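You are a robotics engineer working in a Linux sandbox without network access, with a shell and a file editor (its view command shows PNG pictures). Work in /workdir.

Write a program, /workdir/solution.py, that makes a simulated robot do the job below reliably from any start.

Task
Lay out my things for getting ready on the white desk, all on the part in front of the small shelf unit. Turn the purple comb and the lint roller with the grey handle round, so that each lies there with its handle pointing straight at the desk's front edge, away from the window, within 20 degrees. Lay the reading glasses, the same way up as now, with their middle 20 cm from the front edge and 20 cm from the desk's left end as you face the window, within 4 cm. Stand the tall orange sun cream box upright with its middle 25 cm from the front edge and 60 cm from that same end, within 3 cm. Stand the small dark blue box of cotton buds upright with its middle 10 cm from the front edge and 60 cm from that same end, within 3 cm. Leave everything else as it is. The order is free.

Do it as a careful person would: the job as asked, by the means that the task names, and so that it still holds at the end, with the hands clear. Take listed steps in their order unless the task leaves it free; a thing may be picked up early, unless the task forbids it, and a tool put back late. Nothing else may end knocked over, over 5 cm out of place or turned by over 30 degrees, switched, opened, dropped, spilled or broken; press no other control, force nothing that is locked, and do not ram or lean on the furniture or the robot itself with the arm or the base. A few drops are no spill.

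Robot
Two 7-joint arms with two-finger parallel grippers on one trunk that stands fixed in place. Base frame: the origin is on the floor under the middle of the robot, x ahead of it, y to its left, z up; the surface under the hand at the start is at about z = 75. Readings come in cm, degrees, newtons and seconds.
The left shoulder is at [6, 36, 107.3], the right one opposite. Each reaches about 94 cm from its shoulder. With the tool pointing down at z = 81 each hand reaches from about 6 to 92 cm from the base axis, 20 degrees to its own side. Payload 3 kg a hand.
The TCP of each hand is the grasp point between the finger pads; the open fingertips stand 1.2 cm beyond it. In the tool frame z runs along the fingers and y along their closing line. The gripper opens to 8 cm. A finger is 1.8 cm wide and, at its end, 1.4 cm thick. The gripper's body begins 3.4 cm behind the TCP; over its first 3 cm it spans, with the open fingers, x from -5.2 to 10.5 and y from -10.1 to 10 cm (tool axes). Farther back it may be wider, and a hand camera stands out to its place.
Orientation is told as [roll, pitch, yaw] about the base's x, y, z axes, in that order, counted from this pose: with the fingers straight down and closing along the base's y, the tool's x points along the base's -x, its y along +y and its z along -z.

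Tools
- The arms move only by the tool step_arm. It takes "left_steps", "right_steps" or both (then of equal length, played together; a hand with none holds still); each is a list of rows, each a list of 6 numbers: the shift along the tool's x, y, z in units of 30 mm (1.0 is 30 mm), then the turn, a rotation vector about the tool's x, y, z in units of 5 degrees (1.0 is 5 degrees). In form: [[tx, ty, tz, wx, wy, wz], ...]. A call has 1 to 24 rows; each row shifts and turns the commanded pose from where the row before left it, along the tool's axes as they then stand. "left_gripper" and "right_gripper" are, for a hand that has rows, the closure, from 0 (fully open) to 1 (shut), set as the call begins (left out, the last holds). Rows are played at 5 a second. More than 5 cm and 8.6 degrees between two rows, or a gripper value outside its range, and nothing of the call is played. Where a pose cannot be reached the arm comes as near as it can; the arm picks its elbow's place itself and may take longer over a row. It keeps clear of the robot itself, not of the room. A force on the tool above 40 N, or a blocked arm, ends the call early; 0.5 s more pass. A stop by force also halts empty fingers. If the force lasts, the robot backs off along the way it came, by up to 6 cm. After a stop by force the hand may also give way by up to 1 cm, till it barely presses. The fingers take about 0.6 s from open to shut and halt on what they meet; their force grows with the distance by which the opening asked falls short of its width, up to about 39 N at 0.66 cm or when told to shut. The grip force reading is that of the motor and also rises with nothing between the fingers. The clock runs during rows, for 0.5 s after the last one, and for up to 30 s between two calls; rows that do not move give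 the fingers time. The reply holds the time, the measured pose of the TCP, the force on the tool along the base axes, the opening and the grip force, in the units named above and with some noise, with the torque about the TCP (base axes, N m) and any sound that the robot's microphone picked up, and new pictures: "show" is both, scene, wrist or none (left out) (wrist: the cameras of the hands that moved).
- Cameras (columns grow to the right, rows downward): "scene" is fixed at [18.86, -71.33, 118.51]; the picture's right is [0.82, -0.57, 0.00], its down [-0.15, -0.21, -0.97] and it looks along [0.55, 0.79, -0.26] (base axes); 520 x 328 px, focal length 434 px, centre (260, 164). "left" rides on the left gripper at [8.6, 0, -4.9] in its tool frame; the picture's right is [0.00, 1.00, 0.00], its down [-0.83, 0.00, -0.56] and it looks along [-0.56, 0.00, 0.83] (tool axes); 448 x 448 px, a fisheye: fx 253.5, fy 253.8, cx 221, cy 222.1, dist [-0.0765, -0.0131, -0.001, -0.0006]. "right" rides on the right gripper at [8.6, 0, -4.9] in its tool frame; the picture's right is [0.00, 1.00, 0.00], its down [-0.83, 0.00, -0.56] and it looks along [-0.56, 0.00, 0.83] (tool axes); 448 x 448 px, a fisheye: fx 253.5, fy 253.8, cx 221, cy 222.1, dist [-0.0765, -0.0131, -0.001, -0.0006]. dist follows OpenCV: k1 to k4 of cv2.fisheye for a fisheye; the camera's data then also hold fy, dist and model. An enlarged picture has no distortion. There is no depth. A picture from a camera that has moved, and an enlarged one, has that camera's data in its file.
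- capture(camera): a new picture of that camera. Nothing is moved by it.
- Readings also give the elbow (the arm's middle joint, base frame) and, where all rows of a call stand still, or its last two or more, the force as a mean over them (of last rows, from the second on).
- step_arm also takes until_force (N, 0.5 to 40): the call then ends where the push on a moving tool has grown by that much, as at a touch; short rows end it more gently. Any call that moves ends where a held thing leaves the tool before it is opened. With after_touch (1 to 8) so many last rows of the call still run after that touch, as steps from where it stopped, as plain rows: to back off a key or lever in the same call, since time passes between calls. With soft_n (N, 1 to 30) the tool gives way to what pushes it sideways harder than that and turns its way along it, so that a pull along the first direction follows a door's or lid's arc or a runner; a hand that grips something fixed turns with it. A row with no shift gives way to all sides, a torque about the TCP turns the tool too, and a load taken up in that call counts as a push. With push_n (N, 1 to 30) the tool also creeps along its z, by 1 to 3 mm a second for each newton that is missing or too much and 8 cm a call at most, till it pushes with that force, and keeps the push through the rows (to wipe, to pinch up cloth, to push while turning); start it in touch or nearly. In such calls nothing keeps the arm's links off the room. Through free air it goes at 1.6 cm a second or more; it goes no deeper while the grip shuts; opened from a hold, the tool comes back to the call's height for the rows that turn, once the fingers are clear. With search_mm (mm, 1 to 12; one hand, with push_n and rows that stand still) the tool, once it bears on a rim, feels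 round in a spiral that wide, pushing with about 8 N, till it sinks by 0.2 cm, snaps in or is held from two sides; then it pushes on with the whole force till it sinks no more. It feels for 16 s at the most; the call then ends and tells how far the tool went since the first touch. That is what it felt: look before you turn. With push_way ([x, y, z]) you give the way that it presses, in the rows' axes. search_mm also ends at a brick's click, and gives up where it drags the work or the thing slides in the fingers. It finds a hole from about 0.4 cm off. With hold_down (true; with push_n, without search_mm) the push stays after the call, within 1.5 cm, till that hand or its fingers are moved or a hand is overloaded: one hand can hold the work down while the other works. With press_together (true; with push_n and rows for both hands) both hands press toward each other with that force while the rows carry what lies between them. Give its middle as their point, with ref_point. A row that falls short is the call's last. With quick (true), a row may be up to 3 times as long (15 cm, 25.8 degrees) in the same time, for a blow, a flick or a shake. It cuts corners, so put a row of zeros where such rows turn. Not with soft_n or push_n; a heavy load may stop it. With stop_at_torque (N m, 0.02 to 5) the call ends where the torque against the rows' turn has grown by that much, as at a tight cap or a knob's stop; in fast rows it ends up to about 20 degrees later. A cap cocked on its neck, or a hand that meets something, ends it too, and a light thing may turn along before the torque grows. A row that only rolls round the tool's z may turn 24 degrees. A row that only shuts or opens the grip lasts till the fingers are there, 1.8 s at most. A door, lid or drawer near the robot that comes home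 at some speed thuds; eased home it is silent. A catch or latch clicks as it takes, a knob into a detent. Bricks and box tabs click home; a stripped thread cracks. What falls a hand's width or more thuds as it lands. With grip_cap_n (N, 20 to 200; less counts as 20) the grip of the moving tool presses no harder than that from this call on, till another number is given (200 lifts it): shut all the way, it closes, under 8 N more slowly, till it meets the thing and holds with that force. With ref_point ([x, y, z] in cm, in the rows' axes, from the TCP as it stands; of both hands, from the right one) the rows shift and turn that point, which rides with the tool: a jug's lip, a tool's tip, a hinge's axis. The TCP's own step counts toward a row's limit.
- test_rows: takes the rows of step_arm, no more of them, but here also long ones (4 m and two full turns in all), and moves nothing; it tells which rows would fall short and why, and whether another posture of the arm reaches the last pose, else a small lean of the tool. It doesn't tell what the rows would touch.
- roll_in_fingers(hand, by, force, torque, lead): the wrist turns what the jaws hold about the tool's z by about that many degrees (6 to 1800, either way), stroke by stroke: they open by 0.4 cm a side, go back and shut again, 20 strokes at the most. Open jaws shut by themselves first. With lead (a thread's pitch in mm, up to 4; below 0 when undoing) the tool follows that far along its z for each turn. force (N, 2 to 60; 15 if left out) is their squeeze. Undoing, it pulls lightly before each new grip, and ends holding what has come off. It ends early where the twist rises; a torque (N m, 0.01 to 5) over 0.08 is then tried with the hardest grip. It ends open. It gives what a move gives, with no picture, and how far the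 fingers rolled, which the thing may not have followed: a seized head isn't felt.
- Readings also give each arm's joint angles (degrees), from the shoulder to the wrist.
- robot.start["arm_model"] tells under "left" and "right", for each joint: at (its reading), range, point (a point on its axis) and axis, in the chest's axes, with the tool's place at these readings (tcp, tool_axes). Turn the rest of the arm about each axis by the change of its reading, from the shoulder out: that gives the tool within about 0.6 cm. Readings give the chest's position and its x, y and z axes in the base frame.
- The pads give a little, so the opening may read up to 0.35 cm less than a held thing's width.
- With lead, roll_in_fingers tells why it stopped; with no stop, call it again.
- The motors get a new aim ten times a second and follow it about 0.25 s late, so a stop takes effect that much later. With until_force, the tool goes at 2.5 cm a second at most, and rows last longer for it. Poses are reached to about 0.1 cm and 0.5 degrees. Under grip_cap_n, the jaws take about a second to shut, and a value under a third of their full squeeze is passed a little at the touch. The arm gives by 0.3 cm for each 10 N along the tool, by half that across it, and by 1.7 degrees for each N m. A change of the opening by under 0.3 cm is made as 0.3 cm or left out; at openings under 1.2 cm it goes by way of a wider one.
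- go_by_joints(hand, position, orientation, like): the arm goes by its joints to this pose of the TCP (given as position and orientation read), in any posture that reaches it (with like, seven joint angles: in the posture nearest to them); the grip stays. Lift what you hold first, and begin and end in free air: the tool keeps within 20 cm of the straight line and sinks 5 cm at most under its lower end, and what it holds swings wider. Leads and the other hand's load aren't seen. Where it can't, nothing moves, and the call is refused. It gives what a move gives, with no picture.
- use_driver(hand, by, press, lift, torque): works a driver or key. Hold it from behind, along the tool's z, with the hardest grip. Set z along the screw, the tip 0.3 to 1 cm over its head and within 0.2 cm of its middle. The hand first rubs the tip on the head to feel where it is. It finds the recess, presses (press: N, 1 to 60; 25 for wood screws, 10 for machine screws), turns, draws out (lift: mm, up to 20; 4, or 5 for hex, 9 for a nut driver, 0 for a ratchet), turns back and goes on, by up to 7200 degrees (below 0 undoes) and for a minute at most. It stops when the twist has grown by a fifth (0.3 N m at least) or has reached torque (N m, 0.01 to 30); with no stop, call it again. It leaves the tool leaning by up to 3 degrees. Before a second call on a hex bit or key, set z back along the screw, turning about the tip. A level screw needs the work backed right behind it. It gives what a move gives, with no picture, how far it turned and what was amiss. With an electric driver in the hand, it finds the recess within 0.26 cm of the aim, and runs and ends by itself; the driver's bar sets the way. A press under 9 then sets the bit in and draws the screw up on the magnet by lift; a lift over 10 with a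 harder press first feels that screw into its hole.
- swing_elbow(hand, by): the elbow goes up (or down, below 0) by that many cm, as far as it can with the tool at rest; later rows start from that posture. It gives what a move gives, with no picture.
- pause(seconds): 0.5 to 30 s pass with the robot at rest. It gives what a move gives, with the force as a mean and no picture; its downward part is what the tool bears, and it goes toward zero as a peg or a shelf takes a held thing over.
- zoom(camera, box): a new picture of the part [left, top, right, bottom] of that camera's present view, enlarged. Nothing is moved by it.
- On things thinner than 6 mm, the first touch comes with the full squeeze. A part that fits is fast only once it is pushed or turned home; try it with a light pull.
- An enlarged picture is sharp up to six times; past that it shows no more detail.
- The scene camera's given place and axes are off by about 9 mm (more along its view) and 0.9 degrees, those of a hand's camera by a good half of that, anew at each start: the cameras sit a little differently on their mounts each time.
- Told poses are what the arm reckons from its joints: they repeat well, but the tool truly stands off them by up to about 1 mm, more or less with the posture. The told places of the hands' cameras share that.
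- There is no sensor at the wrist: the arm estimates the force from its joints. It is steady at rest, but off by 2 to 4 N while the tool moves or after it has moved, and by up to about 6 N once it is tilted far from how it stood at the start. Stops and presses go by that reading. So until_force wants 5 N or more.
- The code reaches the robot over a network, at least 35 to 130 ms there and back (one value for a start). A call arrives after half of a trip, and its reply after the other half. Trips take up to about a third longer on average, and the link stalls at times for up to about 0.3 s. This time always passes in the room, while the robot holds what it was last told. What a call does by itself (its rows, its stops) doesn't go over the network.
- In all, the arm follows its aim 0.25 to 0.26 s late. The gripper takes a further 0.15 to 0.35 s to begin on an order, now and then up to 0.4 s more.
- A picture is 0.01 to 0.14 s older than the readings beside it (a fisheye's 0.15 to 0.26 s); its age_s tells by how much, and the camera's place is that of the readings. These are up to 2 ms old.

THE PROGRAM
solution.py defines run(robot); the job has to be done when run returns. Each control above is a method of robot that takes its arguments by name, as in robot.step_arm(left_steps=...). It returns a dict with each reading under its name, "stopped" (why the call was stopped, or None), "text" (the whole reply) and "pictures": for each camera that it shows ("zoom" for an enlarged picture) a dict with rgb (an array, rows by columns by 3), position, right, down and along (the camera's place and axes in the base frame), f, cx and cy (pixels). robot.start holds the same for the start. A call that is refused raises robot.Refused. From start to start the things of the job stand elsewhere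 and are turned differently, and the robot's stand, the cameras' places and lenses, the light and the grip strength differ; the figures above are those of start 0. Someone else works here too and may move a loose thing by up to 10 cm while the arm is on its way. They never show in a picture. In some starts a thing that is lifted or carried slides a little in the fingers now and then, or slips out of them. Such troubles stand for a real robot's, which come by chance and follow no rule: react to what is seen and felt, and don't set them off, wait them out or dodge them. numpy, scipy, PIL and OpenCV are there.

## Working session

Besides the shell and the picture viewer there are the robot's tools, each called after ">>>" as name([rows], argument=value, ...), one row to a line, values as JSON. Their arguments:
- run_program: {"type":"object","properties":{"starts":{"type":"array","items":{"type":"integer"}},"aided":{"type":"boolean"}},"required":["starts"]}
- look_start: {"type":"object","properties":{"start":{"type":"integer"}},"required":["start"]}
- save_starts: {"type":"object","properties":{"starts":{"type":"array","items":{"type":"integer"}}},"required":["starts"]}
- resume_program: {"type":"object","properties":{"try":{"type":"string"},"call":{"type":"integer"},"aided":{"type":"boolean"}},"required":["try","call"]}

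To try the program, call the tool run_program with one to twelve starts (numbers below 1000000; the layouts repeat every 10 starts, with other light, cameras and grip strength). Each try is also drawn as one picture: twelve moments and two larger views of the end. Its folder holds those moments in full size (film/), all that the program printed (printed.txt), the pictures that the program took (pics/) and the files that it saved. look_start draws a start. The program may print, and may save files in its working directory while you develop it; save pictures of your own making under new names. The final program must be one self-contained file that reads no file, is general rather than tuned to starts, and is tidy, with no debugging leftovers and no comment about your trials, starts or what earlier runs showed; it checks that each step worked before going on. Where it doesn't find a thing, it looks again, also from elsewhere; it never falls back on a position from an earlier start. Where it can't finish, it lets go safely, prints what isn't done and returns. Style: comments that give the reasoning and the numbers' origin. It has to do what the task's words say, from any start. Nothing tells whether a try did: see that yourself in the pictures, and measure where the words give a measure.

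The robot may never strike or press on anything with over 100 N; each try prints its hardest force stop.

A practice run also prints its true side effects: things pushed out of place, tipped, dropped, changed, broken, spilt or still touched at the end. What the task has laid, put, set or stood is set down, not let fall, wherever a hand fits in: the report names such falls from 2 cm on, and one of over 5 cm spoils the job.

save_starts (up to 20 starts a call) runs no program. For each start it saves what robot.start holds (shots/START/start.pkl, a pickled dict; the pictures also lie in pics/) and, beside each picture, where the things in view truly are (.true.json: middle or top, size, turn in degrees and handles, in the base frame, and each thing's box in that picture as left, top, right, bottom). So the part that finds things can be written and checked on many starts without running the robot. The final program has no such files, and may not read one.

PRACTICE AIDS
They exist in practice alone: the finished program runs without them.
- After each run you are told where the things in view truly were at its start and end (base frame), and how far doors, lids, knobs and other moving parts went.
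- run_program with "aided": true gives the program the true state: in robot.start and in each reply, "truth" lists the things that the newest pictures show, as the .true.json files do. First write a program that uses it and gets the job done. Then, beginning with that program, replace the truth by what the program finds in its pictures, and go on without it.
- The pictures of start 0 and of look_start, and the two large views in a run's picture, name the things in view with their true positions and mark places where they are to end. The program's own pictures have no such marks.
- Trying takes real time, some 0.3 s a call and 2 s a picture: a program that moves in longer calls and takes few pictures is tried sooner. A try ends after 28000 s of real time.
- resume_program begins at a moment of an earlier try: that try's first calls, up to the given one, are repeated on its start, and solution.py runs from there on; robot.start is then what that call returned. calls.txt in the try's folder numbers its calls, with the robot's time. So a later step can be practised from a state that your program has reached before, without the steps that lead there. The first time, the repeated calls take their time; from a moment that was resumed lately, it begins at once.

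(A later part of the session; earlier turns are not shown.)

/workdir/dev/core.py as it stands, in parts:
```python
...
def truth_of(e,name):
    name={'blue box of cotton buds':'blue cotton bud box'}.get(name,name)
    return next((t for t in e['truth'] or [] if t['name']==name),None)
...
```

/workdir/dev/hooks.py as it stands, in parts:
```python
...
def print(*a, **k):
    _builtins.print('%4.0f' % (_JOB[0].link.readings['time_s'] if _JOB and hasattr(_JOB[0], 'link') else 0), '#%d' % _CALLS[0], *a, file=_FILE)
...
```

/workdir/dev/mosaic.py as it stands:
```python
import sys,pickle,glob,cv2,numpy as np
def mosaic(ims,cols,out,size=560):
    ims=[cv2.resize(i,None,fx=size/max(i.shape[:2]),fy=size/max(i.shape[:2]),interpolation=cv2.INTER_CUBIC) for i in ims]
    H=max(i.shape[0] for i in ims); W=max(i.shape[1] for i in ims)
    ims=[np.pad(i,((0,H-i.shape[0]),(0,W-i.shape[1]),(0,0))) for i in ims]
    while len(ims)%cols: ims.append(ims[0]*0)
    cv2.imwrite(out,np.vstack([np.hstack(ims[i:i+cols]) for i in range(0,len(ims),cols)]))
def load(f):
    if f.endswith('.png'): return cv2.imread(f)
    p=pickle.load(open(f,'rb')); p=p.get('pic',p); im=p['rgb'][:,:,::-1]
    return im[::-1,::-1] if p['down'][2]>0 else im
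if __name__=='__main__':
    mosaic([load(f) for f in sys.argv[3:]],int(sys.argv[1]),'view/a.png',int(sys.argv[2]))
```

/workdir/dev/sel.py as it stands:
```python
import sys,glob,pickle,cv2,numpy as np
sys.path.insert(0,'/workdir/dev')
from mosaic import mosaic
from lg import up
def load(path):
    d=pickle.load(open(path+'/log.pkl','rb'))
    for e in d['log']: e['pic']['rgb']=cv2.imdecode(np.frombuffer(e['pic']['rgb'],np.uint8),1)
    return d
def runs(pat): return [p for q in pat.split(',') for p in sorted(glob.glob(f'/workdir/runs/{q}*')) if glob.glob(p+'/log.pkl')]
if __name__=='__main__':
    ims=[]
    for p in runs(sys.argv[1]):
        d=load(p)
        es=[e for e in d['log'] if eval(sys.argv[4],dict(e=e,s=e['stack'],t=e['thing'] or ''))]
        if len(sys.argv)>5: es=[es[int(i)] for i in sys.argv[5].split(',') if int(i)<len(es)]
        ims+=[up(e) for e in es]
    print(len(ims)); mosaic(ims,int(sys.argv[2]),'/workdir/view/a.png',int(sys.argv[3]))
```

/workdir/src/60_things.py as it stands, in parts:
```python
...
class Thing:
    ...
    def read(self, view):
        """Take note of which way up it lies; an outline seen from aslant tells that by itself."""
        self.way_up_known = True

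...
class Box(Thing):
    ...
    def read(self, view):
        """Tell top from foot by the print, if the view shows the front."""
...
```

>>> run_program(starts=[77,79,80,81,82], aided=true)

```text
start 77: the program ran to its end; ended at 564 s after 370 calls; force stops 1, the hardest at 40 N; side effects: none; picture: runs/023_start77/film.png
truly, at the start (base frame, cm): purple comb middle [60.0, 8.0, 75.2], turned 0.0 degrees; window desk top top [63.5, 0.0, 75.0], turned -90.0 degrees; lint roller middle [63.3, -3.7, 77.6], turned -48.0 degrees; reading glasses middle [80.2, 10.3, 103.9], turned -60.0 degrees; orange sun cream box middle [86.2, -2.7, 97.5], turned -90.0 degrees; blue cotton bud box middle [83.1, -3.6, 94.3], turned -90.0 degrees; green game counter middle [81.2, 27.2, 95.0], turned -128.0 degrees; purple game counter middle [81.7, 25.3, 94.3], turned -77.0 degrees; pink game counter middle [83.2, 24.0, 94.9], turned -82.0 degrees; white compact middle [82.5, 7.7, 102.1], turned -83.0 degrees; clear plastic cup middle [83.3, 25.8, 95.0], turned -90.0 degrees; orange pencil middle [85.2, 34.7, 99.5], turned -90.0 degrees; blue ballpoint pen middle [84.8, 31.6, 97.4], turned -90.0 degrees; black ballpoint pen middle [84.7, 33.0, 96.8], turned -90.0 degrees; pink game counter middle [83.0, 24.2, 93.2], turned -82.0 degrees; yellow game counter middle [82.3, 24.8, 91.9], turned -89.0 degrees
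truly, at the end (base frame, cm): purple comb middle [62.8, 8.0, 75.2], turned -179.0 degrees; window desk top top [63.5, 0.0, 75.0], turned -90.0 degrees; lint roller middle [64.3, -32.4, 77.6], turned 0.0 degrees; reading glasses middle [66.6, 19.2, 76.4], turned -23.0 degrees; orange sun cream box middle [71.6, -20.9, 82.1], turned -90.0 degrees; blue cotton bud box middle [56.8, -20.9, 78.9], turned 0.0 degrees
truly, parts that move: upper pink drawer slides from 0 (shut) to 90 (open) mm: 0 at the start, 0 to 0 on the way, 0 at the end; black hair clip jaw turns from 0 (shut) to 55 (open) degrees: -0 at the start, -0 to -0 on the way, -0 at the end; black hair clip jaw turns from 0 (shut) to 55 (open) degrees: -0 at the start, -0 to -0 on the way, -0 at the end; brown hair clip jaw turns from 0 (shut) to 55 (open) degrees: -0 at the start, -0 to -0 on the way, -0 at the end; lower pink drawer slides from 0 (shut) to 90 (open) mm: 0 at the start, 0 to 0 on the way, 0 at the end; top left organiser drawer slides from 0 (shut) to 85 (open) mm: 0 at the start, 0 to 0 on the way, 0 at the end; middle left organiser drawer slides from 0 (shut) to 85 (open) mm: 0 at the start, 0 to 0 on the way, 0 at the end; bottom left organiser drawer slides from 0 (shut) to 85 (open) mm: 0 at the start, 0 to 0 on the way, 0 at the end
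OK 0 deg (18,71), 1 deg (16,31), 0.3 cm, 0.1 cm, 0.2 cm {'purple comb': 'the fingers have missed it', 'blue box of cotton buds': 'it is not where it was', 'orange sun cream box': 'TEST DROP phase 0 6/28 from [ 39.  42. 1'} done [1, 1, 1, 1, 1]

start 79: the program ran to its end; ended at 568 s after 374 calls; force stops 0; side effects: hair clip tipped; hair clip tipped; hair clip was pushed out of place; hair clip was pushed out of place; blue cotton bud box was let fall 3 cm into its place; picture: runs/023_start79/film.png
truly, at the start (base frame, cm): purple comb middle [62.2, 2.0, 75.2], turned 58.0 degrees; window desk top top [63.5, -5.0, 75.0], turned -90.0 degrees; lint roller middle [63.7, -12.4, 77.6], turned -176.0 degrees; reading glasses middle [80.2, 5.3, 103.9], turned -60.0 degrees; orange sun cream box middle [86.3, -7.7, 97.5], turned -90.0 degrees; blue cotton bud box middle [83.2, -8.6, 94.3], turned -90.0 degrees; green game counter middle [81.2, 22.2, 95.0], turned -128.0 degrees; purple game counter middle [81.7, 20.3, 94.3], turned -77.0 degrees; white compact middle [82.4, 2.7, 102.1], turned -83.0 degrees; orange pencil middle [85.2, 29.7, 99.5], turned -90.0 degrees; pink game counter middle [83.2, 19.0, 94.9], turned -82.0 degrees; blue ballpoint pen middle [84.8, 26.6, 97.4], turned -90.0 degrees; clear plastic cup middle [83.3, 20.9, 95.0], turned -90.0 degrees; black ballpoint pen middle [84.7, 28.0, 96.8], turned -90.0 degrees; black ballpoint pen middle [86.4, 25.3, 97.9], turned -90.0 degrees; yellow game counter middle [82.3, 19.8, 91.9], turned -89.0 degrees
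truly, at the end (base frame, cm): purple comb middle [63.0, 2.6, 75.2], turned -180.0 degrees; window desk top top [63.5, -5.0, 75.0], turned -90.0 degrees; lint roller middle [64.9, -37.7, 77.6], turned 1.0 degrees; reading glasses middle [66.6, 14.0, 76.4], turned -23.0 degrees; orange sun cream box middle [72.2, -26.1, 82.1], turned -115.0 degrees; blue cotton bud box middle [81.0, -12.5, 95.4], turned -93.0 degrees
truly, parts that move: brown hair clip jaw turns from 0 (shut) to 55 (open) degrees: -0 at the start, -0 to -0 on the way, -0 at the end; upper pink drawer slides from 0 (shut) to 90 (open) mm: 0 at the start, 0 to 0 on the way, 0 at the end; black hair clip jaw turns from 0 (shut) to 55 (open) degrees: -0 at the start, -0 to -0 on the way, -0 at the end; black hair clip jaw turns from 0 (shut) to 55 (open) degrees: -0 at the start, -0 to -0 on the way, -0 at the end; brown binder clip jaw turns from 0 (shut) to 35 (open) degrees: -0 at the start, -0 to -0 on the way, -0 at the end; top centre organiser drawer slides from 0 (shut) to 85 (open) mm: 0 at the start, 0 to 0 on the way, 0 at the end; lower pink drawer slides from 0 (shut) to 90 (open) mm: 0 at the start, 0 to 0 on the way, 0 at the end; bottom left organiser drawer slides from 0 (shut) to 85 (open) mm: 0 at the start, 0 to 0 on the way, 0 at the end
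FAILED 1 deg (18,72), 0 deg (16,31), 0.2 cm, 27.7 cm tilt 23, 0.4 cm {'lint roller': 'it is not where it was', 'blue box of cotton buds': 'there is no way to take it and put it do', 'orange sun cream box': 'TEST DROP phase 1 14/28 from [ 27.  42. '} done [1, 1, 1, 0, 1]

start 80: the program ran to its end; ended at 584 s after 368 calls; force stops 0; side effects: sun cream was dropped, not set down; orange sun cream box was let fall 7 cm into its place; picture: runs/023_start80/film.png
truly, at the start (base frame, cm): purple comb middle [63.9, 12.5, 75.2], turned -36.0 degrees; window desk top top [68.5, 5.0, 75.0], turned -90.0 degrees; lint roller middle [62.8, -6.5, 77.6], turned 115.0 degrees; reading glasses middle [85.2, 15.3, 103.9], turned -60.0 degrees; orange sun cream box middle [91.3, 2.3, 97.5], turned -90.0 degrees; blue cotton bud box middle [88.2, 1.4, 94.3], turned -90.0 degrees; white compact middle [87.5, 12.7, 102.1], turned -83.0 degrees; green game counter middle [86.2, 32.2, 95.0], turned -128.0 degrees; purple game counter middle [86.7, 30.3, 94.3], turned -77.0 degrees; purple notebook middle [93.1, -23.5, 94.1], turned -88.0 degrees; cream notebook middle [92.7, -23.1, 93.1], turned -91.0 degrees; pink game counter middle [88.2, 28.9, 94.9], turned -82.0 degrees; black notebook middle [92.3, -22.7, 91.9], turned -89.0 degrees; clear plastic cup middle [88.3, 30.8, 95.0], turned -90.0 degrees; orange pencil middle [90.2, 39.7, 99.5], turned -90.0 degrees; yellow game counter middle [86.7, 31.0, 93.0], turned -88.0 degrees
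truly, at the end (base frame, cm): purple comb middle [67.3, 12.6, 75.2], turned -179.0 degrees; window desk top top [68.5, 5.0, 75.0], turned -90.0 degrees; lint roller middle [69.4, -27.8, 77.6], turned 1.0 degrees; reading glasses middle [71.2, 24.0, 76.4], turned -42.0 degrees; orange sun cream box middle [90.8, 3.8, 97.6], turned -74.0 degrees; blue cotton bud box middle [61.8, -16.3, 78.9], turned -179.0 degrees
truly, parts that move: brown hair clip jaw turns from 0 (shut) to 55 (open) degrees: -0 at the start, -0 to -0 on the way, -0 at the end; upper pink drawer slides from 0 (shut) to 90 (open) mm: 0 at the start, 0 to 0 on the way, 0 at the end; black hair clip jaw turns from 0 (shut) to 55 (open) degrees: -0 at the start, -0 to -0 on the way, -0 at the end; black hair clip jaw turns from 0 (shut) to 55 (open) degrees: -0 at the start, -0 to -0 on the way, -0 at the end; black hair clip jaw turns from 0 (shut) to 55 (open) degrees: -0 at the start, -0 to -0 on the way, -0 at the end; brown binder clip jaw turns from 0 (shut) to 35 (open) degrees: -0 at the start, -0 to -0 on the way, -0 at the end; black binder clip jaw turns from 0 (shut) to 35 (open) degrees: -0 at the start, -0 to -0 on the way, -0 at the end; middle right organiser drawer slides from 0 (shut) to 85 (open) mm: 0 at the start, 0 to 0 on the way, 0 at the end
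FAILED 1 deg (18,72), 1 deg (16,31), 0.6 cm, 0.3 cm, 24.2 cm tilt 19 {'blue box of cotton buds': 'TEST DROP phase 1 11/24 from [ 24.  43. ', 'orange sun cream box': 'there is no way to take it and put it do'} done [1, 1, 1, 1, 0]

start 81: the program ran to its end; ended at 474 s after 310 calls; force stops 0; side effects: none; picture: runs/023_start81/film.png
truly, at the start (base frame, cm): purple comb middle [45.8, 54.4, 75.2], turned -96.0 degrees; window desk top top [52.0, 52.0, 75.0], turned -45.0 degrees; lint roller middle [55.2, 46.7, 77.6], turned -135.0 degrees; reading glasses middle [56.5, 71.1, 103.9], turned -15.0 degrees; orange sun cream box middle [70.0, 66.1, 97.5], turned -45.0 degrees; blue cotton bud box middle [68.4, 63.3, 94.3], turned -45.0 degrees; white compact middle [59.9, 70.8, 102.1], turned -38.0 degrees; upper pink drawer middle [60.1, 72.9, 96.8], slid to 0.0 (shut 0.0, open 9.0); pink mini chest middle [61.2, 73.9, 95.9], turned -45.0 degrees; green game counter middle [45.3, 83.7, 95.0], turned -83.0 degrees; purple game counter middle [46.9, 82.7, 94.3], turned -32.0 degrees; brown hair clip jaw middle [64.3, 64.3, 91.7], turned to -0.0 degrees (shut 0.0, open 55.0); pink game counter middle [49.0, 82.9, 94.9], turned -37.0 degrees; yellow game counter middle [46.5, 83.2, 93.0], turned -43.0 degrees; lower pink drawer middle [60.1, 72.9, 91.9], slid to 0.0 (shut 0.0, open 9.0); clear plastic cup middle [47.7, 84.3, 95.0], turned -45.0 degrees
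truly, at the end (base frame, cm): purple comb middle [46.0, 56.7, 75.2], turned -135.0 degrees; window desk top top [52.0, 52.0, 75.0], turned -45.0 degrees; lint roller middle [75.5, 28.9, 77.6], turned 45.0 degrees; reading glasses middle [41.1, 67.6, 76.4], turned 45.0 degrees; orange sun cream box middle [73.2, 42.9, 82.1], turned -44.0 degrees; blue cotton bud box middle [61.8, 31.5, 78.9], turned 45.0 degrees; white compact middle [60.0, 70.9, 102.1], turned -37.0 degrees
truly, parts that move: upper pink drawer slides from 0 (shut) to 90 (open) mm: 0 at the start, 0 to 0 on the way, 0 at the end; brown hair clip jaw turns from 0 (shut) to 55 (open) degrees: -0 at the start, -0 to -0 on the way, -0 at the end; lower pink drawer slides from 0 (shut) to 90 (open) mm: 0 at the start, 0 to 0 on the way, 0 at the end; black hair clip jaw turns from 0 (shut) to 55 (open) degrees: -0 at the start, -0 to -0 on the way, -0 at the end; black hair clip jaw turns from 0 (shut) to 55 (open) degrees: -0 at the start, -0 to -0 on the way, -0 at the end; black hair clip jaw turns from 0 (shut) to 55 (open) degrees: -0 at the start, -0 to -0 on the way, -0 at the end; top centre organiser drawer slides from 0 (shut) to 85 (open) mm: 0 at the start, 0 to 0 on the way, 0 at the end; top left organiser drawer slides from 0 (shut) to 85 (open) mm: 0 at the start, 0 to 0 on the way, 0 at the end
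OK 0 deg (17,72), 0 deg (16,31), 0.3 cm, 1.0 cm, 0.5 cm {'blue box of cotton buds': 'the left arm was stopped: stopped (left ', 'orange sun cream box': 'TEST DROP phase 0 9/29 from [ 39.  41. 1'} done [1, 1, 1, 1, 1]

start 82: the program ran to its end; ended at 762 s after 484 calls; force stops 0; side effects: sun cream tipped; hair clip tipped; hair clip tipped; hair clip was pushed out of place; hair clip was pushed out of place; sun cream was dropped, not set down; picture: runs/023_start82/film.png
truly, at the start (base frame, cm): purple comb middle [70.4, 6.5, 75.2], turned -22.0 degrees; window desk top top [68.5, 0.0, 75.0], turned -90.0 degrees; lint roller middle [67.7, -3.4, 77.6], turned -163.0 degrees; reading glasses middle [85.2, 10.3, 103.9], turned -60.0 degrees; orange sun cream box middle [91.2, -2.7, 97.5], turned -90.0 degrees; blue cotton bud box middle [88.1, -3.6, 94.3], turned -90.0 degrees; white compact middle [87.5, 7.7, 102.1], turned -83.0 degrees; green game counter middle [86.2, 27.2, 95.0], turned -128.0 degrees; purple game counter middle [86.7, 25.3, 94.3], turned -77.0 degrees; pink game counter middle [88.2, 23.9, 94.9], turned -82.0 degrees; clear plastic cup middle [88.3, 25.8, 95.0], turned -90.0 degrees; orange pencil middle [90.2, 34.7, 99.5], turned -90.0 degrees; blue ballpoint pen middle [89.8, 31.6, 97.4], turned -90.0 degrees; upper pink drawer middle [89.1, 9.0, 96.8], slid to 0.0 (shut 0.0, open 9.0); pink game counter middle [89.8, 24.7, 95.2], turned -88.0 degrees; pink game counter middle [88.0, 24.2, 93.2], turned -82.0 degrees
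truly, at the end (base frame, cm): purple comb middle [68.5, 7.8, 75.2], turned -180.0 degrees; window desk top top [68.5, 0.0, 75.0], turned -90.0 degrees; lint roller middle [69.6, -32.5, 77.6], turned 0.0 degrees; reading glasses middle [72.4, 19.0, 76.4], turned -44.0 degrees; orange sun cream box middle [86.1, 0.4, 95.1], turned -101.0 degrees; blue cotton bud box middle [61.6, -20.7, 78.9], turned -115.0 degrees
truly, parts that move: upper pink drawer slides from 0 (shut) to 90 (open) mm: 0 at the start, 0 to 0 on the way, 0 at the end; brown hair clip jaw turns from 0 (shut) to 55 (open) degrees: -0 at the start, -0 to -0 on the way, -0 at the end; black hair clip jaw turns from 0 (shut) to 55 (open) degrees: -0 at the start, -0 to -0 on the way, -0 at the end; black hair clip jaw turns from 0 (shut) to 55 (open) degrees: -0 at the start, -0 to -0 on the way, -0 at the end; lower pink drawer slides from 0 (shut) to 90 (open) mm: 0 at the start, 0 to 0 on the way, 0 at the end; top left organiser drawer slides from 0 (shut) to 85 (open) mm: 0 at the start, 0 to 0 on the way, 0 at the end; middle left organiser drawer slides from 0 (shut) to 85 (open) mm: 0 at the start, 0 to 0 on the way, 0 at the end; bottom left organiser drawer slides from 0 (shut) to 85 (open) mm: 0 at the start, 0 to 0 on the way, 0 at the end
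FAILED 0 deg (18,72), 0 deg (17,31), 0.6 cm, 0.4 cm, 23.3 cm tilt 63 {'purple comb': 'the right arm was stopped: stopped (righ', 'blue box of cotton buds': 'TEST DROP phase 0 6/24 from [ 35.  43. 1', 'orange sun cream box': 'there is no way to take it and put it do'} done [1, 1, 1, 1, 0]
```

```bash
cd /workdir; echo == 77; grep -v "held\]" runs/023_start77/dev.txt | cut -c1-190 | head -60
```

```text
== 77
   6 #4   find lint roller 0.74 [16.4 42.4 77.6] up 1.0 err [-0.3  0.4 -0. ] -1
   6 #4   plan lint roller right cost 1.5 goal [17.3 71.5 77.6] up 1.0  tilt 0 w 2.3 0.1s
  44 #27   plan purple comb left cost 1.2 goal [16.  31.  75.2] up 1.0  tilt 0 w 1.2 0.1s
  67 #42    [stop] step_arm stopped in row 1 (left hand): the force on the tool passed its limit at 40 N (the readings are from after the stop)
  73 #46 purple comb: the fingers have missed it
  73 #46   plan purple comb right cost 2.5 goal [16.  31.  75.2] up 1.0  tilt 0 w 1.2 0.2s
 126 #80   plan reading glas left cost 6.6 goal [20.  20.  76.4] up 1.0  tilt 12 w 2.0 0.3s
 155 #99   find reading glas 0.48 [20.  19.9 76.4] up 1.0 err [-0.1  0.1  0. ] 0
 162 #105   plan blue box of  left cost 1.7 goal [10.  60.  78.9] up 1.0  tilt 86 w 7.2 0.1s
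 186 #124    [truth] blue cotton bud box [26.  46.6 76.3] yaw -113.0 tilt 90 moved 25.7
 189 #126 blue box of cotton buds: TEST DROP phase 1 11/24 from [ 24.  43. 104.]
 204 #136   find lint roller 0.73 [17.4 70.9 77.6] up 1.0 err [-0.1  0.6 -0. ] -0
 218 #148   find blue box of  0.69 [25.8 46.4 76.3] up 0.0 err [-0.1  0.2 -0. ] 1
 218 #148   plan blue box of  right cost 6.2 goal [13.  46.  76.3] up 0.0  tilt 45 w 7.2 0.6s
 264 #177   plan blue box of  right cost 5.3 goal [10.  60.  78.9] up 1.0  tilt 52 w 7.2 0.1s
 304 #208   plan blue box of  left cost 7.6 goal [13.  46.  76.3] up 0.0  tilt 45 w 7.2 1.9s
 322 #218   find blue box of  0.84 [10.  60.7 78.6] up 0.0 err [-0.1 -0.8 -0.3] 16
 325 #219 blue box of cotton buds: it is not where it was
 339 #227   plan blue box of  left cost 7.8 goal [13.  46.  76.3] up 0.0  tilt 53 w 7.2 2.2s
 391 #253   plan blue box of  right cost 6.3 goal [10.  60.  78.9] up 1.0  tilt 25 w 7.2 0.2s
 405 #262   find blue box of  0.71 [13.1 46.  76.3] up 0.0 err [ 0.2 -0.2 -0. ] 1
 442 #288   find orange sun c 0.92 [39.2 41.8 97.5] up 1.0 err [-0.5  0.2  0. ] -3
 442 #288   plan orange sun c right cost 1.9 goal [25.  60.  82.1] up 1.0  tilt 50 w 4.2 0.1s
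 467 #303    [truth] orange sun cream box [39.8 42.1 97.5] yaw -90.0 tilt 0 moved 4.8
 469 #305 orange sun cream box: TEST DROP phase 0 6/28 from [ 39.  42. 110.]
 486 #316   find lint roller 0.77 [17.5 70.8 77.6] up 1.0 err [ 0.   0.7 -0. ] -0
 503 #329   plan orange sun c left cost 2.0 goal [25.  60.  82.1] up 1.0  tilt 50 w 4.2 0.1s
 556 #361   find lint roller 0.72 [17.4 71.  77.6] up 1.0 err [-0.2  0.6 -0. ] -1
 560 #367   find blue box of  0.98 [ 9.7 59.7 78.9] up 1.0 err [-0.4  0.4  0. ] -0
 561 #369   find orange sun c 0.96 [24.4 59.9 82.1] up 1.0 err [-0.5  0.2 -0. ] -0
 564 #370 All five things are laid out.
 564 #370 cpu 66 s OK 0 deg (18,71), 1 deg (16,31), 0.3 cm, 0.1 cm, 0.2 cm
```

```bash
cd /workdir; for s in 79 80 82; do echo == $s; grep -v "held\]\|find lint\|find purple" runs/023_start$s/dev.txt | grep -B3 -A26 "TEST DROP" | cut -c1-150 | grep -v "^--" | awk -v s=$s '(s==79 && NR<30) || (s!=79 && /orange|clip|case|polish/)' | head -34; done
```

```text
== 79
 228 #143    [truth] brown hair clip 8 [32.9 38.3 92.1] yaw -93.0 tilt 0 moved 0.7
 228 #143    [truth] dark nail polish [36.9 49.4 93.2] yaw -88.0 tilt 0 moved 0.1
 228 #143    [truth] black hair clip 10 [33.1 52.1 92.1] yaw -100.0 tilt 0 moved 3.0
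 231 #145 blue box of cotton buds: TEST DROP phase 1 10/24 from [ 26.  43. 104.]
 250 #161   find blue box of  0.90 [29.3 45.5 99.3] up 0.7 err [-3.8  1.8  3.6] -27
 261 #166   find blue box of  0.88 [28.7 45.5 99.3] up 0.6 err [-4.4  1.8  3.6] -34
 267 #168   find blue box of  0.88 [28.7 45.5 99.3] up 0.6 err [-4.4  1.8  3.6] -34
 275 #171   find blue box of  0.77 [30.  18.8 83.1] up 0.7 err [ -3.2  28.6 -12.6] -27
 280 #173   find blue box of  0.82 [31.3 18.8 82.2] up 0.7 err [ -2.   28.5 -13.5] -10
 290 #178   find blue box of  0.93 [33.7 46.5 96.4] up -0.4 err [0.6 0.9 0.7] 38
 296 #180   find blue box of  0.92 [33.9 46.6 96.1] up -0.4 err [0.8 0.8 0.4] 40
 302 #183 blue box of cotton buds: there is no way to take it and put it down
 315 #188   plan orange sun c right cost 2.0 goal [25.  60.  82.1] up 1.0  tilt 50 w 4.2 0.2s
 338 #202    [truth] orange sun cream box [16.8 41.9 76.4] yaw -88.0 tilt 90 moved 35.1
 338 #202    [truth] blue cotton bud box [34.1 46.5 95.4] yaw -93.0 tilt 23 moved 1.4
 338 #202    [truth] black hair clip 8 [36.5 41.7 92. ] yaw -93.0 tilt 90 moved 3.5
 338 #202    [truth] brown hair clip 8 [36.2 38.1 92. ] yaw -93.0 tilt 90 moved 3.3
 340 #204 orange sun cream box: TEST DROP phase 1 14/28 from [ 27.  42. 112.]
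 369 #224    [truth] pink tray [36.5 45.  92.3] yaw -91.0 tilt 0 moved 0.3
 370 #226   plan orange sun c right cost 3.4 goal [13.  46.  76.4] up 0.0  tilt 0 w 4.2 2.0s
 409 #248   plan orange sun c right cost 7.4 goal [25.  60.  82.1] up 1.0  tilt 0 w 4.2 0.5s
 457 #286    [truth] black hair clip 10 [32.8 51.7 92.1] yaw -95.0 tilt 0 moved 0.5
 467 #299   find blue box of  0.93 [33.4 45.9 96. ] up 0.9 err [-0.7  0.5  0.6] 1
 473 #301   find blue box of  0.93 [33.5 45.9 96. ] up 0.9 err [-0.6  0.5  0.6] 1
 480 #304 blue box of cotton buds: there is no way to take it and put it down
 502 #328   find blue box of  0.93 [33.5 46.  95.9] up 0.9 err [-0.6  0.5  0.5] 0
 508 #330   find blue box of  0.94 [33.5 45.9 95.9] up 0.9 err [-0.6  0.5  0.5] 0
 514 #333 blue box of cotton buds: there is no way to take it and put it down
 539 #357   find blue box of  0.93 [33.5 46.  95.9] up 0.9 err [-0.6  0.5  0.5] 1
== 80
 172 #109    [truth] orange sun cream box [40.5 41.8 97.6] yaw -90.0 tilt 8 moved 0.8
 172 #109    [truth] black hair clip 9 [33.2 43.8 92.1] yaw -90.0 tilt 0 moved 0.0
 241 #146    [truth] clear hair pin case [40.1 48.3 95.4] yaw -90.0 tilt 5 moved 0.4
 276 #164    [truth] orange sun cream box [40.2 41.9 97.6] yaw -90.0 tilt 5 moved 0.3
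 276 #164    [truth] clear hair pin case [39.7 48.3 95.3] yaw -90.0 tilt 0 moved 0.4
 278 #165    [truth] orange sun cream box [39.5 41.9 97.5] yaw -90.0 tilt 0 moved 0.7
 344 #211   plan orange sun c left cost 2.3 goal [25.  60.  82.1] up 1.0  tilt 50 w 4.2 0.1s
 370 #226    [truth] orange sun cream box [39.3 40.3 97.6] yaw -74.0 tilt 19 moved 9.4
 370 #226    [truth] brown hair clip 8 [33.  39.1 92.1] yaw -90.0 tilt 0 moved 0.3
 372 #228 orange sun cream box: TEST DROP phase 1 14/28 from [ 29.  42. 112.]
 397 #248   find orange sun c 0.87 [ 33.   39.7 100.3] up 0.9 err [-6.2  0.5  2.7] 84
 404 #250   find orange sun c 0.92 [37.6 40.3 98.1] up 0.9 err [-1.7 -0.1  0.5] -4
 416 #254    [truth] clear hair pin case [39.7 48.5 95.3] yaw -90.0 tilt 0 moved 0.2
 417 #256 orange sun cream box: there is no way to take it and put it down
 449 #283   find orange sun c 0.90 [33.  40.  99.9] up 0.9 err [-6.3  0.2  2.3] 78
 456 #285   find orange sun c 0.94 [36.8 40.2 98.7] up 0.9 err [-2.5  0.   1.1] -14
 470 #290   find orange sun c 0.93 [38.3 40.5 97.7] up 0.9 err [-0.9 -0.3  0.1] 2
 470 #290 orange sun cream box: there is no way to take it and put it down
 502 #317   find orange sun c 0.88 [ 33.6  39.5 102.6] up 1.0 err [-5.7  0.7  5. ] 86
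 510 #319   find orange sun c 0.92 [38.  40.4 97.8] up 0.9 err [-1.2 -0.1  0.2] -2
 522 #324   find orange sun c 0.90 [38.7 40.5 97.6] up 0.9 err [-0.6 -0.3  0. ] 0
 522 #324 orange sun cream box: there is no way to take it and put it down
 553 #351   find orange sun c 0.91 [ 32.7  39.4 103.3] up 1.0 err [-6.6  0.7  5.7] 84
 564 #355   find orange sun c 0.74 [39.5 40.4 97. ] up 0.9 err [ 0.2 -0.2 -0.6] -2
 564 #355 orange sun cream box: there is no way to take it and put it down
 584 #368 Not done: orange sun cream box (there is no way to take it and put it down)
== 82
 329 #210    [truth] black hair clip 9 [32.5 43.8 92.1] yaw -91.0 tilt 0 moved 0.1
 330 #211    [truth] brown hair clip 8 [32.4 39.  92.1] yaw -90.0 tilt 0 moved 0.2
 488 #315   plan orange sun c right cost 2.7 goal [25.  60.  82.1] up 1.0  tilt 55 w 4.2 0.2s
 515 #331    [truth] orange sun cream box [33.9 38.6 95.1] yaw -101.0 tilt 63 moved 11.7
 515 #331    [truth] brown hair clip 8 [34.1 38.4 92. ] yaw -104.0 tilt 90 moved 1.8
 515 #331    [truth] black hair clip 9 [36.5 43.8 92. ] yaw -92.0 tilt 90 moved 4.0
 518 #333 orange sun cream box: TEST DROP phase 1 14/28 from [ 27.  42. 112.]
 539 #352   find orange sun c 0.90 [31.5 38.6 97.3] up 0.5 err [-2.4  0.1  2.2] 1
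 546 #354   find orange sun c 0.95 [32.5 38.6 96.3] up 0.5 err [-1.4  0.   1.2] 0
 560 #360   find orange sun c 0.89 [31.1 38.  95.8] up 0.6 err [-2.8  0.6  0.7] 2
 566 #362   find orange sun c 0.91 [31.7 37.5 95.3] up 0.6 err [-2.2  1.1  0.2] 6
 571 #365   find orange sun c 0.64 [34.3 28.9 82.6] up 0.7 err [  0.4   9.7 -12.5] 16
 577 #367   find orange sun c None expected
 582 #370   find orange sun c 0.97 [33.5 38.4 96.3] up 0.5 err [-0.4  0.2  1.2] -1
 588 #372   find orange sun c 0.98 [33.6 38.4 96.3] up 0.5 err [-0.3  0.2  1.2] -0
 599 #377 orange sun cream box: there is no way to take it and put it down
 628 #402   find orange sun c 0.96 [33.6 38.4 96.2] up 0.4 err [-0.3  0.2  1.1] -1
 635 #404   find orange sun c 0.98 [33.6 38.4 96.2] up 0.4 err [-0.3  0.2  1.1] -1
 645 #408 orange sun cream box: there is no way to take it and put it down
 675 #433   find orange sun c 0.97 [33.5 38.4 96.3] up 0.5 err [-0.4  0.3  1.2] -0
 682 #435   find orange sun c 0.98 [33.5 38.4 96.3] up 0.5 err [-0.4  0.3  1.2] -0
 692 #439 orange sun cream box: there is no way to take it and put it down
 720 #464   find orange sun c 0.97 [33.6 38.4 96.2] up 0.5 err [-0.3  0.2  1.1] -0
 727 #466   find orange sun c 0.98 [33.6 38.4 96.3] up 0.5 err [-0.3  0.2  1.2] -0
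 737 #470 orange sun cream box: there is no way to take it and put it down
 762 #484 Not done: orange sun cream box (there is no way to take it and put it down)
```

```bash
cd /workdir; sed -n 30,48p runs/023_start77/calls.txt | cut -c1-420; grep -l "passed its limit" runs/*/dev.txt; grep -h "missed it" runs/0[12]*/dev.txt | wc -l; grep "missed it" runs/0[12]*/dev.txt | cut -c1-100
```

```text
30 49.0 s go_by_joints
31 50.8 s go_by_joints
32 53.7 s go_by_joints
33 54.8 s pause
34 54.8 s capture
35 57.3 s step_arm
36 58.4 s pause
37 58.4 s capture
38 60.7 s step_arm
39 62.9 s step_arm
40 65.4 s step_arm
41 66.2 s step_arm
42 67.1 s step_arm
43 68.2 s step_arm
44 71.6 s step_arm
45 72.6 s pause
46 72.7 s capture
47 74.0 s step_arm
48 76.8 s go_by_joints
runs/023_start77/dev.txt
5
runs/014_start39/dev.txt:  71 #44 purple comb: the fingers have missed it
runs/015_start40/dev.txt: 110 #66 purple comb: the fingers have missed it
runs/016_start48/dev.txt:  36 #18 lint roller: the fingers have missed it
runs/018_start56/dev.txt: 153 #97 blue box of cotton buds: the fingers have missed it
runs/023_start77/dev.txt:  73 #46 purple comb: the fingers have missed it
```

```bash
cd /workdir; cp solution.py /tmp/solution_keep.py; cat > /tmp/t7.py <<'E'
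exec(open('/workdir/dev/core.py').read())
ims=[]
for r in ('023_start77','015_start40','014_start39'):
    d=load('runs/'+r)
    es=[e for e in d['log'] if (e['thing'] or '').startswith('purple') and ('approach' in e['stack'] or 'withdraw' in e['stack'])][:3]
    for e in es:
        t=truth_of(e,'purple comb'); print(r,round(e['state']['time_s']),e['stack'][:5],e['side'],e['state'][e['side']+'_position'],e['state'][e['side']+'_orientation'],e['state'][e['side']+'_wrist_force'],t and (t['centre'],t['yaw']))
        ims.append(up(e))
mosaic(ims,3,'/workdir/view/a.png',300)
E
python3 /tmp/t7.py; cat > solution.py <<'E'
def run(robot):
    s=robot.start
    print({k:s[k] for k in ('time_s','left_position','left_orientation','left_wrist_force','left_grip_width','stopped')})
    print([t for t in s.get('truth',[]) if 'comb' in t['name']])
    for i in range(2):
        s=robot.step_arm(left_steps=[[0]*6],left_gripper=1.0,grip_cap_n=20)
        print({k:s[k] for k in ('time_s','left_position','left_orientation','left_wrist_force','left_ft_torque','left_grip_width','left_grip_force','stopped')})
        print([t for t in s.get('truth',[]) if 'comb' in t['name']])
E
```

```text
023_start77 55 ['picture', 'close_up', 'sight', 'spot', 'approach'] left [61.95, 8.55, 89.82] [-0.1, 0.1, -1.0] [3.0, -0.2, 0.6] ([60.0, 8.0, 75.2], 0.0)
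023_start77 58 ['picture', 'close_up', 'sight', 'spot', 'approach'] left [62.2, 8.59, 85.04] [-0.1, 0.1, -1.0] [1.2, 0.7, 1.8] ([60.0, 8.0, 75.2], 0.0)
023_start77 73 ['picture', 'close_up', 'sight', 'spot', 'withdraw'] left [62.19, 8.58, 89.62] [0.1, 0.1, -1.1] [0.9, -1.5, -1.5] ([60.0, 8.0, 75.2], 0.0)
015_start40 90 ['picture', 'close_up', 'spot', 'approach', 'transfer'] left [65.98, 11.23, 89.77] [0.1, 0.0, -36.5] [-0.7, -1.7, 0.4] ([64.0, 12.6, 75.2], -34.0)
015_start40 94 ['picture', 'close_up', 'spot', 'approach', 'transfer'] left [66.1, 11.68, 85.12] [0.0, 0.1, -34.5] [-0.5, 0.4, 1.8] ([64.0, 12.6, 75.2], -34.0)
015_start40 110 ['picture', 'close_up', 'spot', 'withdraw', 'transfer'] left [66.18, 11.79, 89.78] [-0.1, -0.1, -34.2] [-0.6, -0.1, -0.1] ([57.9, 6.0, 75.2], -25.0)
014_start39 52 ['picture', 'close_up', 'spot', 'approach', 'transfer'] right [63.25, 4.24, 89.8] [0.3, 0.0, 58.2] [0.3, 0.2, 1.0] ([62.2, 2.0, 75.2], 58.0)
014_start39 55 ['picture', 'close_up', 'spot', 'approach', 'transfer'] right [63.13, 4.24, 85.04] [-0.2, 0.2, 57.7] [-0.6, 1.8, 1.0] ([62.2, 2.0, 75.2], 58.0)
014_start39 71 ['picture', 'close_up', 'spot', 'withdraw', 'transfer'] right [63.08, 4.22, 89.74] [0.0, 0.0, 57.9] [-1.7, 2.8, 1.0] ([55.7, -3.2, 75.2], 53.0)
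```

>>> resume_program(try="023_start77", call=41, aided=true)

```text
start 77: the program ran to its end; ended at 69 s after 2 calls; force stops 1, the hardest at 40 N; side effects: comb is still touched; picture: runs/024_start77/film.png
truly, at the start (base frame, cm): purple comb middle [60.0, 8.0, 75.2], turned 0.0 degrees; window desk top top [63.5, 0.0, 75.0], turned -90.0 degrees; lint roller middle [63.3, -3.7, 77.6], turned -48.0 degrees; reading glasses middle [80.2, 10.3, 103.9], turned -60.0 degrees; orange sun cream box middle [86.2, -2.7, 97.5], turned -90.0 degrees; blue cotton bud box middle [83.1, -3.6, 94.3], turned -90.0 degrees; green game counter middle [81.2, 27.2, 95.0], turned -128.0 degrees; purple game counter middle [81.7, 25.3, 94.3], turned -77.0 degrees; pink game counter middle [83.2, 24.0, 94.9], turned -82.0 degrees; white compact middle [82.5, 7.7, 102.1], turned -83.0 degrees; clear plastic cup middle [83.3, 25.8, 95.0], turned -90.0 degrees; orange pencil middle [85.2, 34.7, 99.5], turned -90.0 degrees; blue ballpoint pen middle [84.8, 31.6, 97.4], turned -90.0 degrees; black ballpoint pen middle [84.7, 33.0, 96.8], turned -90.0 degrees; pink game counter middle [83.0, 24.2, 93.2], turned -82.0 degrees; yellow game counter middle [82.3, 24.8, 91.9], turned -89.0 degrees
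truly, at the end (base frame, cm): purple comb middle [60.0, 8.2, 75.2], turned -2.0 degrees; window desk top top [63.5, 0.0, 75.0], turned -90.0 degrees; lint roller middle [64.3, -32.4, 77.6], turned 0.0 degrees; reading glasses middle [80.2, 10.3, 103.9], turned -60.0 degrees; orange sun cream box middle [86.2, -2.7, 97.5], turned -90.0 degrees; blue cotton bud box middle [83.1, -3.6, 94.3], turned -90.0 degrees; small green jar middle [84.5, 17.2, 77.3], turned -90.0 degrees; green wet wipes pack middle [86.7, 8.2, 76.4]; yellow eraser middle [84.5, -3.0, 76.4], turned -95.0 degrees; beige tape roll middle [84.5, -3.0, 80.4], turned -85.0 degrees; lower pink drawer middle [84.1, 9.0, 91.9], slid to 0.0 (shut 0.0, open 9.0); bottom left organiser drawer middle [87.0, -3.0, 76.5], slid to 0.0 (shut 0.0, open 8.5); middle left organiser drawer middle [87.0, -3.0, 80.4], slid to 0.0 (shut 0.0, open 8.5); crayon box middle [84.2, 25.5, 76.9], turned -89.0 degrees; black ballpoint pen middle [83.6, 26.2, 78.8], turned -91.0 degrees; black hair clip jaw middle [81.0, -4.9, 91.7], turned to -0.0 degrees (shut 0.0, open 55.0)
truly, parts that move: upper pink drawer slides from 0 (shut) to 90 (open) mm: 0 at the start, 0 to 0 on the way, 0 at the end; black hair clip jaw turns from 0 (shut) to 55 (open) degrees: -0 at the start, -0 to -0 on the way, -0 at the end; black hair clip jaw turns from 0 (shut) to 55 (open) degrees: -0 at the start, -0 to -0 on the way, -0 at the end; lower pink drawer slides from 0 (shut) to 90 (open) mm: 0 at the start, 0 to 0 on the way, 0 at the end; top left organiser drawer slides from 0 (shut) to 85 (open) mm: 0 at the start, 0 to 0 on the way, 0 at the end; middle left organiser drawer slides from 0 (shut) to 85 (open) mm: 0 at the start, 0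 to 0 on the way, 0 at the end; bottom left organiser drawer slides from 0 (shut) to 85 (open) mm: 0 at the start, 0 to 0 on the way, 0 at the end; bottom centre organiser drawer slides from 0 (shut) to 85 (open) mm: 0 at the start, 0 to 0 on the way, 0 at the end
{'time_s': 66.2, 'left_position': [62.23, 8.55, 76.18], 'left_orientation': [0.1, 0.0, -1.0], 'left_wrist_force': [3.6, -1.4, 5.1], 'left_grip_width': 4.0, 'stopped': None}
[{'name': 'purple comb', 'centre': [60.0, 8.0, 75.2], 'size': [14.0, 2.4, 0.4], 'yaw': 0.0, 'tilt': 0, 'foot_top_z': [75.0, 75.4]}]
{'time_s': 67.1, 'left_position': [62.16, 8.56, 76.16], 'left_orientation': [0.1, 0.1, -1.1], 'left_wrist_force': [0.0, -0.5, 4.1], 'left_ft_torque': [0.09, 0.18, -0.05], 'left_grip_width': 3.5, 'left_grip_force': 0.0, 'stopped': 'stopped in row 1 (left hand): the force on the tool passed its limit at 40 N (the readings are from after the stop); the commanded pose is now the measured one'}
[{'name': 'purple comb', 'centre': [60.0, 8.0, 75.2], 'size': [14.0, 2.4, 0.4], 'yaw': 0.0, 'tilt': 0, 'foot_top_z': [75.0, 75.4]}]
{'time_s': 69.0, 'left_position': [62.22, 8.6, 76.19], 'left_orientation': [0.1, 0.1, -1.1], 'left_wrist_force': [1.0, -0.3, 1.4], 'left_ft_torque': [-0.23, 0.11, -0.04], 'left_grip_width': 1.2, 'left_grip_force': 20.2, 'stopped': None}
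[{'name': 'purple comb', 'centre': [60.0, 8.2, 75.2], 'size': [14.0, 2.4, 0.4], 'yaw': -2.0, 'tilt': 1, 'foot_top_z': [75.0, 75.5]}]
```

```bash
cd /workdir; for f in runs/0[12]*/dev.txt; do grep -m1 "held\] purple" $f | sed 's/.*comb//' ; done | tr -d '[]' | awk '{print $3}' | sort -n | uniq -c | tr '\n' ';'; echo; grep -h "held\] purple" runs/0[12]*/dev.txt | awk '{for(i=1;i<=NF;i++) if($i=="tilt") print $(i+1)}' | sort -n | uniq -c | tr '\n' ';'
cat > solution.py <<'E'
def run(robot):
    s=robot.start
    show=lambda s:print({k:s[k] for k in ('time_s','left_position','left_wrist_force','left_grip_width')},s['stopped'])
    show(s)
    for i in range(4):
        s=robot.step_arm(left_steps=[[0,0,-0.1/3,0,0,0]]); show(s)
    s=robot.step_arm(left_steps=[[0,0,0.1/3,0,0,0]]*10,until_force=6); show(s)
    s=robot.step_arm(left_steps=[[0,0,-0.2/3,0,0,0]]); show(s)
    s=robot.step_arm(left_steps=[[0]*6],left_gripper=1.0,grip_cap_n=20); show(s)
    s=robot.step_arm(left_steps=[[0,0,-0.7/3,0,0,0]]*4); show(s)
    s=robot.capture(camera='left')
    print([t for t in s.get('truth',[]) if 'comb' in t['name']])
E
```

```text
      1 1.02;      1 1.03;      1 1.05;      2 1.07;      3 1.08;      5 1.09;      2 1.1;      2 1.11;      4 1.12;      2 1.13;      6 1.14;      6 1.15;      6 1.16;      1 1.17;      3 1.18;      3 1.19;      1 1.2;      1 1.21;      1 1.22;      1 1.23;      1 1.83;      1 4.09;      2 4.13;
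     73 0;     12 1;      1 2;      2 3;      1 4;      2 5;      1 11;
```

>>> resume_program(try="023_start77", call=40, aided=true)

```text
start 77: the program ran to its end; ended at 74 s after 9 calls; force stops 0; side effects: comb is still touched; picture: runs/025_start77/film.png
truly, at the start (base frame, cm): purple comb middle [60.0, 8.0, 75.2], turned 0.0 degrees; window desk top top [63.5, 0.0, 75.0], turned -90.0 degrees; lint roller middle [63.3, -3.7, 77.6], turned -48.0 degrees; reading glasses middle [80.2, 10.3, 103.9], turned -60.0 degrees; orange sun cream box middle [86.2, -2.7, 97.5], turned -90.0 degrees; blue cotton bud box middle [83.1, -3.6, 94.3], turned -90.0 degrees; green game counter middle [81.2, 27.2, 95.0], turned -128.0 degrees; purple game counter middle [81.7, 25.3, 94.3], turned -77.0 degrees; pink game counter middle [83.2, 24.0, 94.9], turned -82.0 degrees; white compact middle [82.5, 7.7, 102.1], turned -83.0 degrees; clear plastic cup middle [83.3, 25.8, 95.0], turned -90.0 degrees; orange pencil middle [85.2, 34.7, 99.5], turned -90.0 degrees; blue ballpoint pen middle [84.8, 31.6, 97.4], turned -90.0 degrees; black ballpoint pen middle [84.7, 33.0, 96.8], turned -90.0 degrees; pink game counter middle [83.0, 24.2, 93.2], turned -82.0 degrees; yellow game counter middle [82.3, 24.8, 91.9], turned -89.0 degrees
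truly, at the end (base frame, cm): purple comb middle [60.0, 8.2, 78.0], turned -1.0 degrees; window desk top top [63.5, 0.0, 75.0], turned -90.0 degrees; lint roller middle [64.3, -32.4, 77.6], turned 0.0 degrees; reading glasses middle [80.2, 10.3, 103.9], turned -60.0 degrees; orange sun cream box middle [86.2, -2.7, 97.5], turned -90.0 degrees; blue cotton bud box middle [83.1, -3.6, 94.3], turned -90.0 degrees; green wet wipes pack middle [86.7, 8.2, 76.4]; beige tape roll middle [84.5, -3.0, 80.4], turned -85.0 degrees; lower pink drawer middle [84.1, 9.0, 91.9], slid to 0.0 (shut 0.0, open 9.0); yellow eraser middle [84.5, -3.0, 76.4], turned -95.0 degrees; middle left organiser drawer middle [87.0, -3.0, 80.4], slid to 0.0 (shut 0.0, open 8.5); bottom left organiser drawer middle [87.0, -3.0, 76.5], slid to 0.0 (shut 0.0, open 8.5); blue card case middle [84.4, 20.5, 90.5], turned -90.0 degrees; black ballpoint pen middle [83.6, 26.2, 78.8], turned -91.0 degrees; crayon box middle [84.2, 25.5, 76.9], turned -89.0 degrees; top left organiser drawer middle [87.0, -3.0, 84.3], slid to 0.0 (shut 0.0, open 8.5)
truly, parts that move: upper pink drawer slides from 0 (shut) to 90 (open) mm: 0 at the start, 0 to 0 on the way, 0 at the end; black hair clip jaw turns from 0 (shut) to 55 (open) degrees: -0 at the start, -0 to -0 on the way, -0 at the end; black hair clip jaw turns from 0 (shut) to 55 (open) degrees: -0 at the start, -0 to -0 on the way, -0 at the end; lower pink drawer slides from 0 (shut) to 90 (open) mm: 0 at the start, 0 to 0 on the way, 0 at the end; top left organiser drawer slides from 0 (shut) to 85 (open) mm: 0 at the start, 0 to 0 on the way, 0 at the end; middle left organiser drawer slides from 0 (shut) to 85 (open) mm: 0 at the start, 0 to 0 on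 the way, 0 at the end; bottom left organiser drawer slides from 0 (shut) to 85 (open) mm: 0 at the start, 0 to 0 on the way, 0 at the end; bottom centre organiser drawer slides from 0 (shut) to 85 (open) mm: 0 at the start, 0 to 0 on the way, 0 at the end
{'time_s': 65.4, 'left_position': [62.23, 8.55, 76.18], 'left_wrist_force': [3.6, -1.4, 5.0], 'left_grip_width': 4.0} None
{'time_s': 66.2, 'left_position': [62.23, 8.55, 76.18], 'left_wrist_force': [3.6, -1.4, 5.0], 'left_grip_width': 4.0} None
{'time_s': 66.9, 'left_position': [62.19, 8.58, 76.18], 'left_wrist_force': [2.0, -0.4, 2.1], 'left_grip_width': 4.0} None
{'time_s': 67.6, 'left_position': [62.2, 8.58, 76.28], 'left_wrist_force': [1.2, -0.6, 0.6], 'left_grip_width': 4.0} None
{'time_s': 68.4, 'left_position': [62.2, 8.58, 76.37], 'left_wrist_force': [2.7, 0.4, -0.3], 'left_grip_width': 4.0} None
{'time_s': 70.1, 'left_position': [62.19, 8.56, 76.18], 'left_wrist_force': [1.7, 0.2, 0.1], 'left_grip_width': 4.0} stopped in row 6 (left hand): the force on the tool changed by as much as was asked; the commanded pose now lies on the row's line, as far along as the tool got
{'time_s': 70.9, 'left_position': [62.17, 8.55, 76.39], 'left_wrist_force': [2.1, 0.2, -2.4], 'left_grip_width': 4.0} None
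{'time_s': 73.0, 'left_position': [62.15, 8.55, 76.37], 'left_wrist_force': [2.7, -1.6, -1.5], 'left_grip_width': 1.2} None
{'time_s': 74.4, 'left_position': [62.17, 8.62, 79.14], 'left_wrist_force': [2.5, 0.4, -1.7], 'left_grip_width': 1.2} None
[{'name': 'purple comb', 'centre': [60.0, 8.2, 78.0], 'size': [14.0, 2.4, 0.4], 'yaw': -1.0, 'tilt': 1, 'foot_top_z': [77.8, 78.3]}]
```

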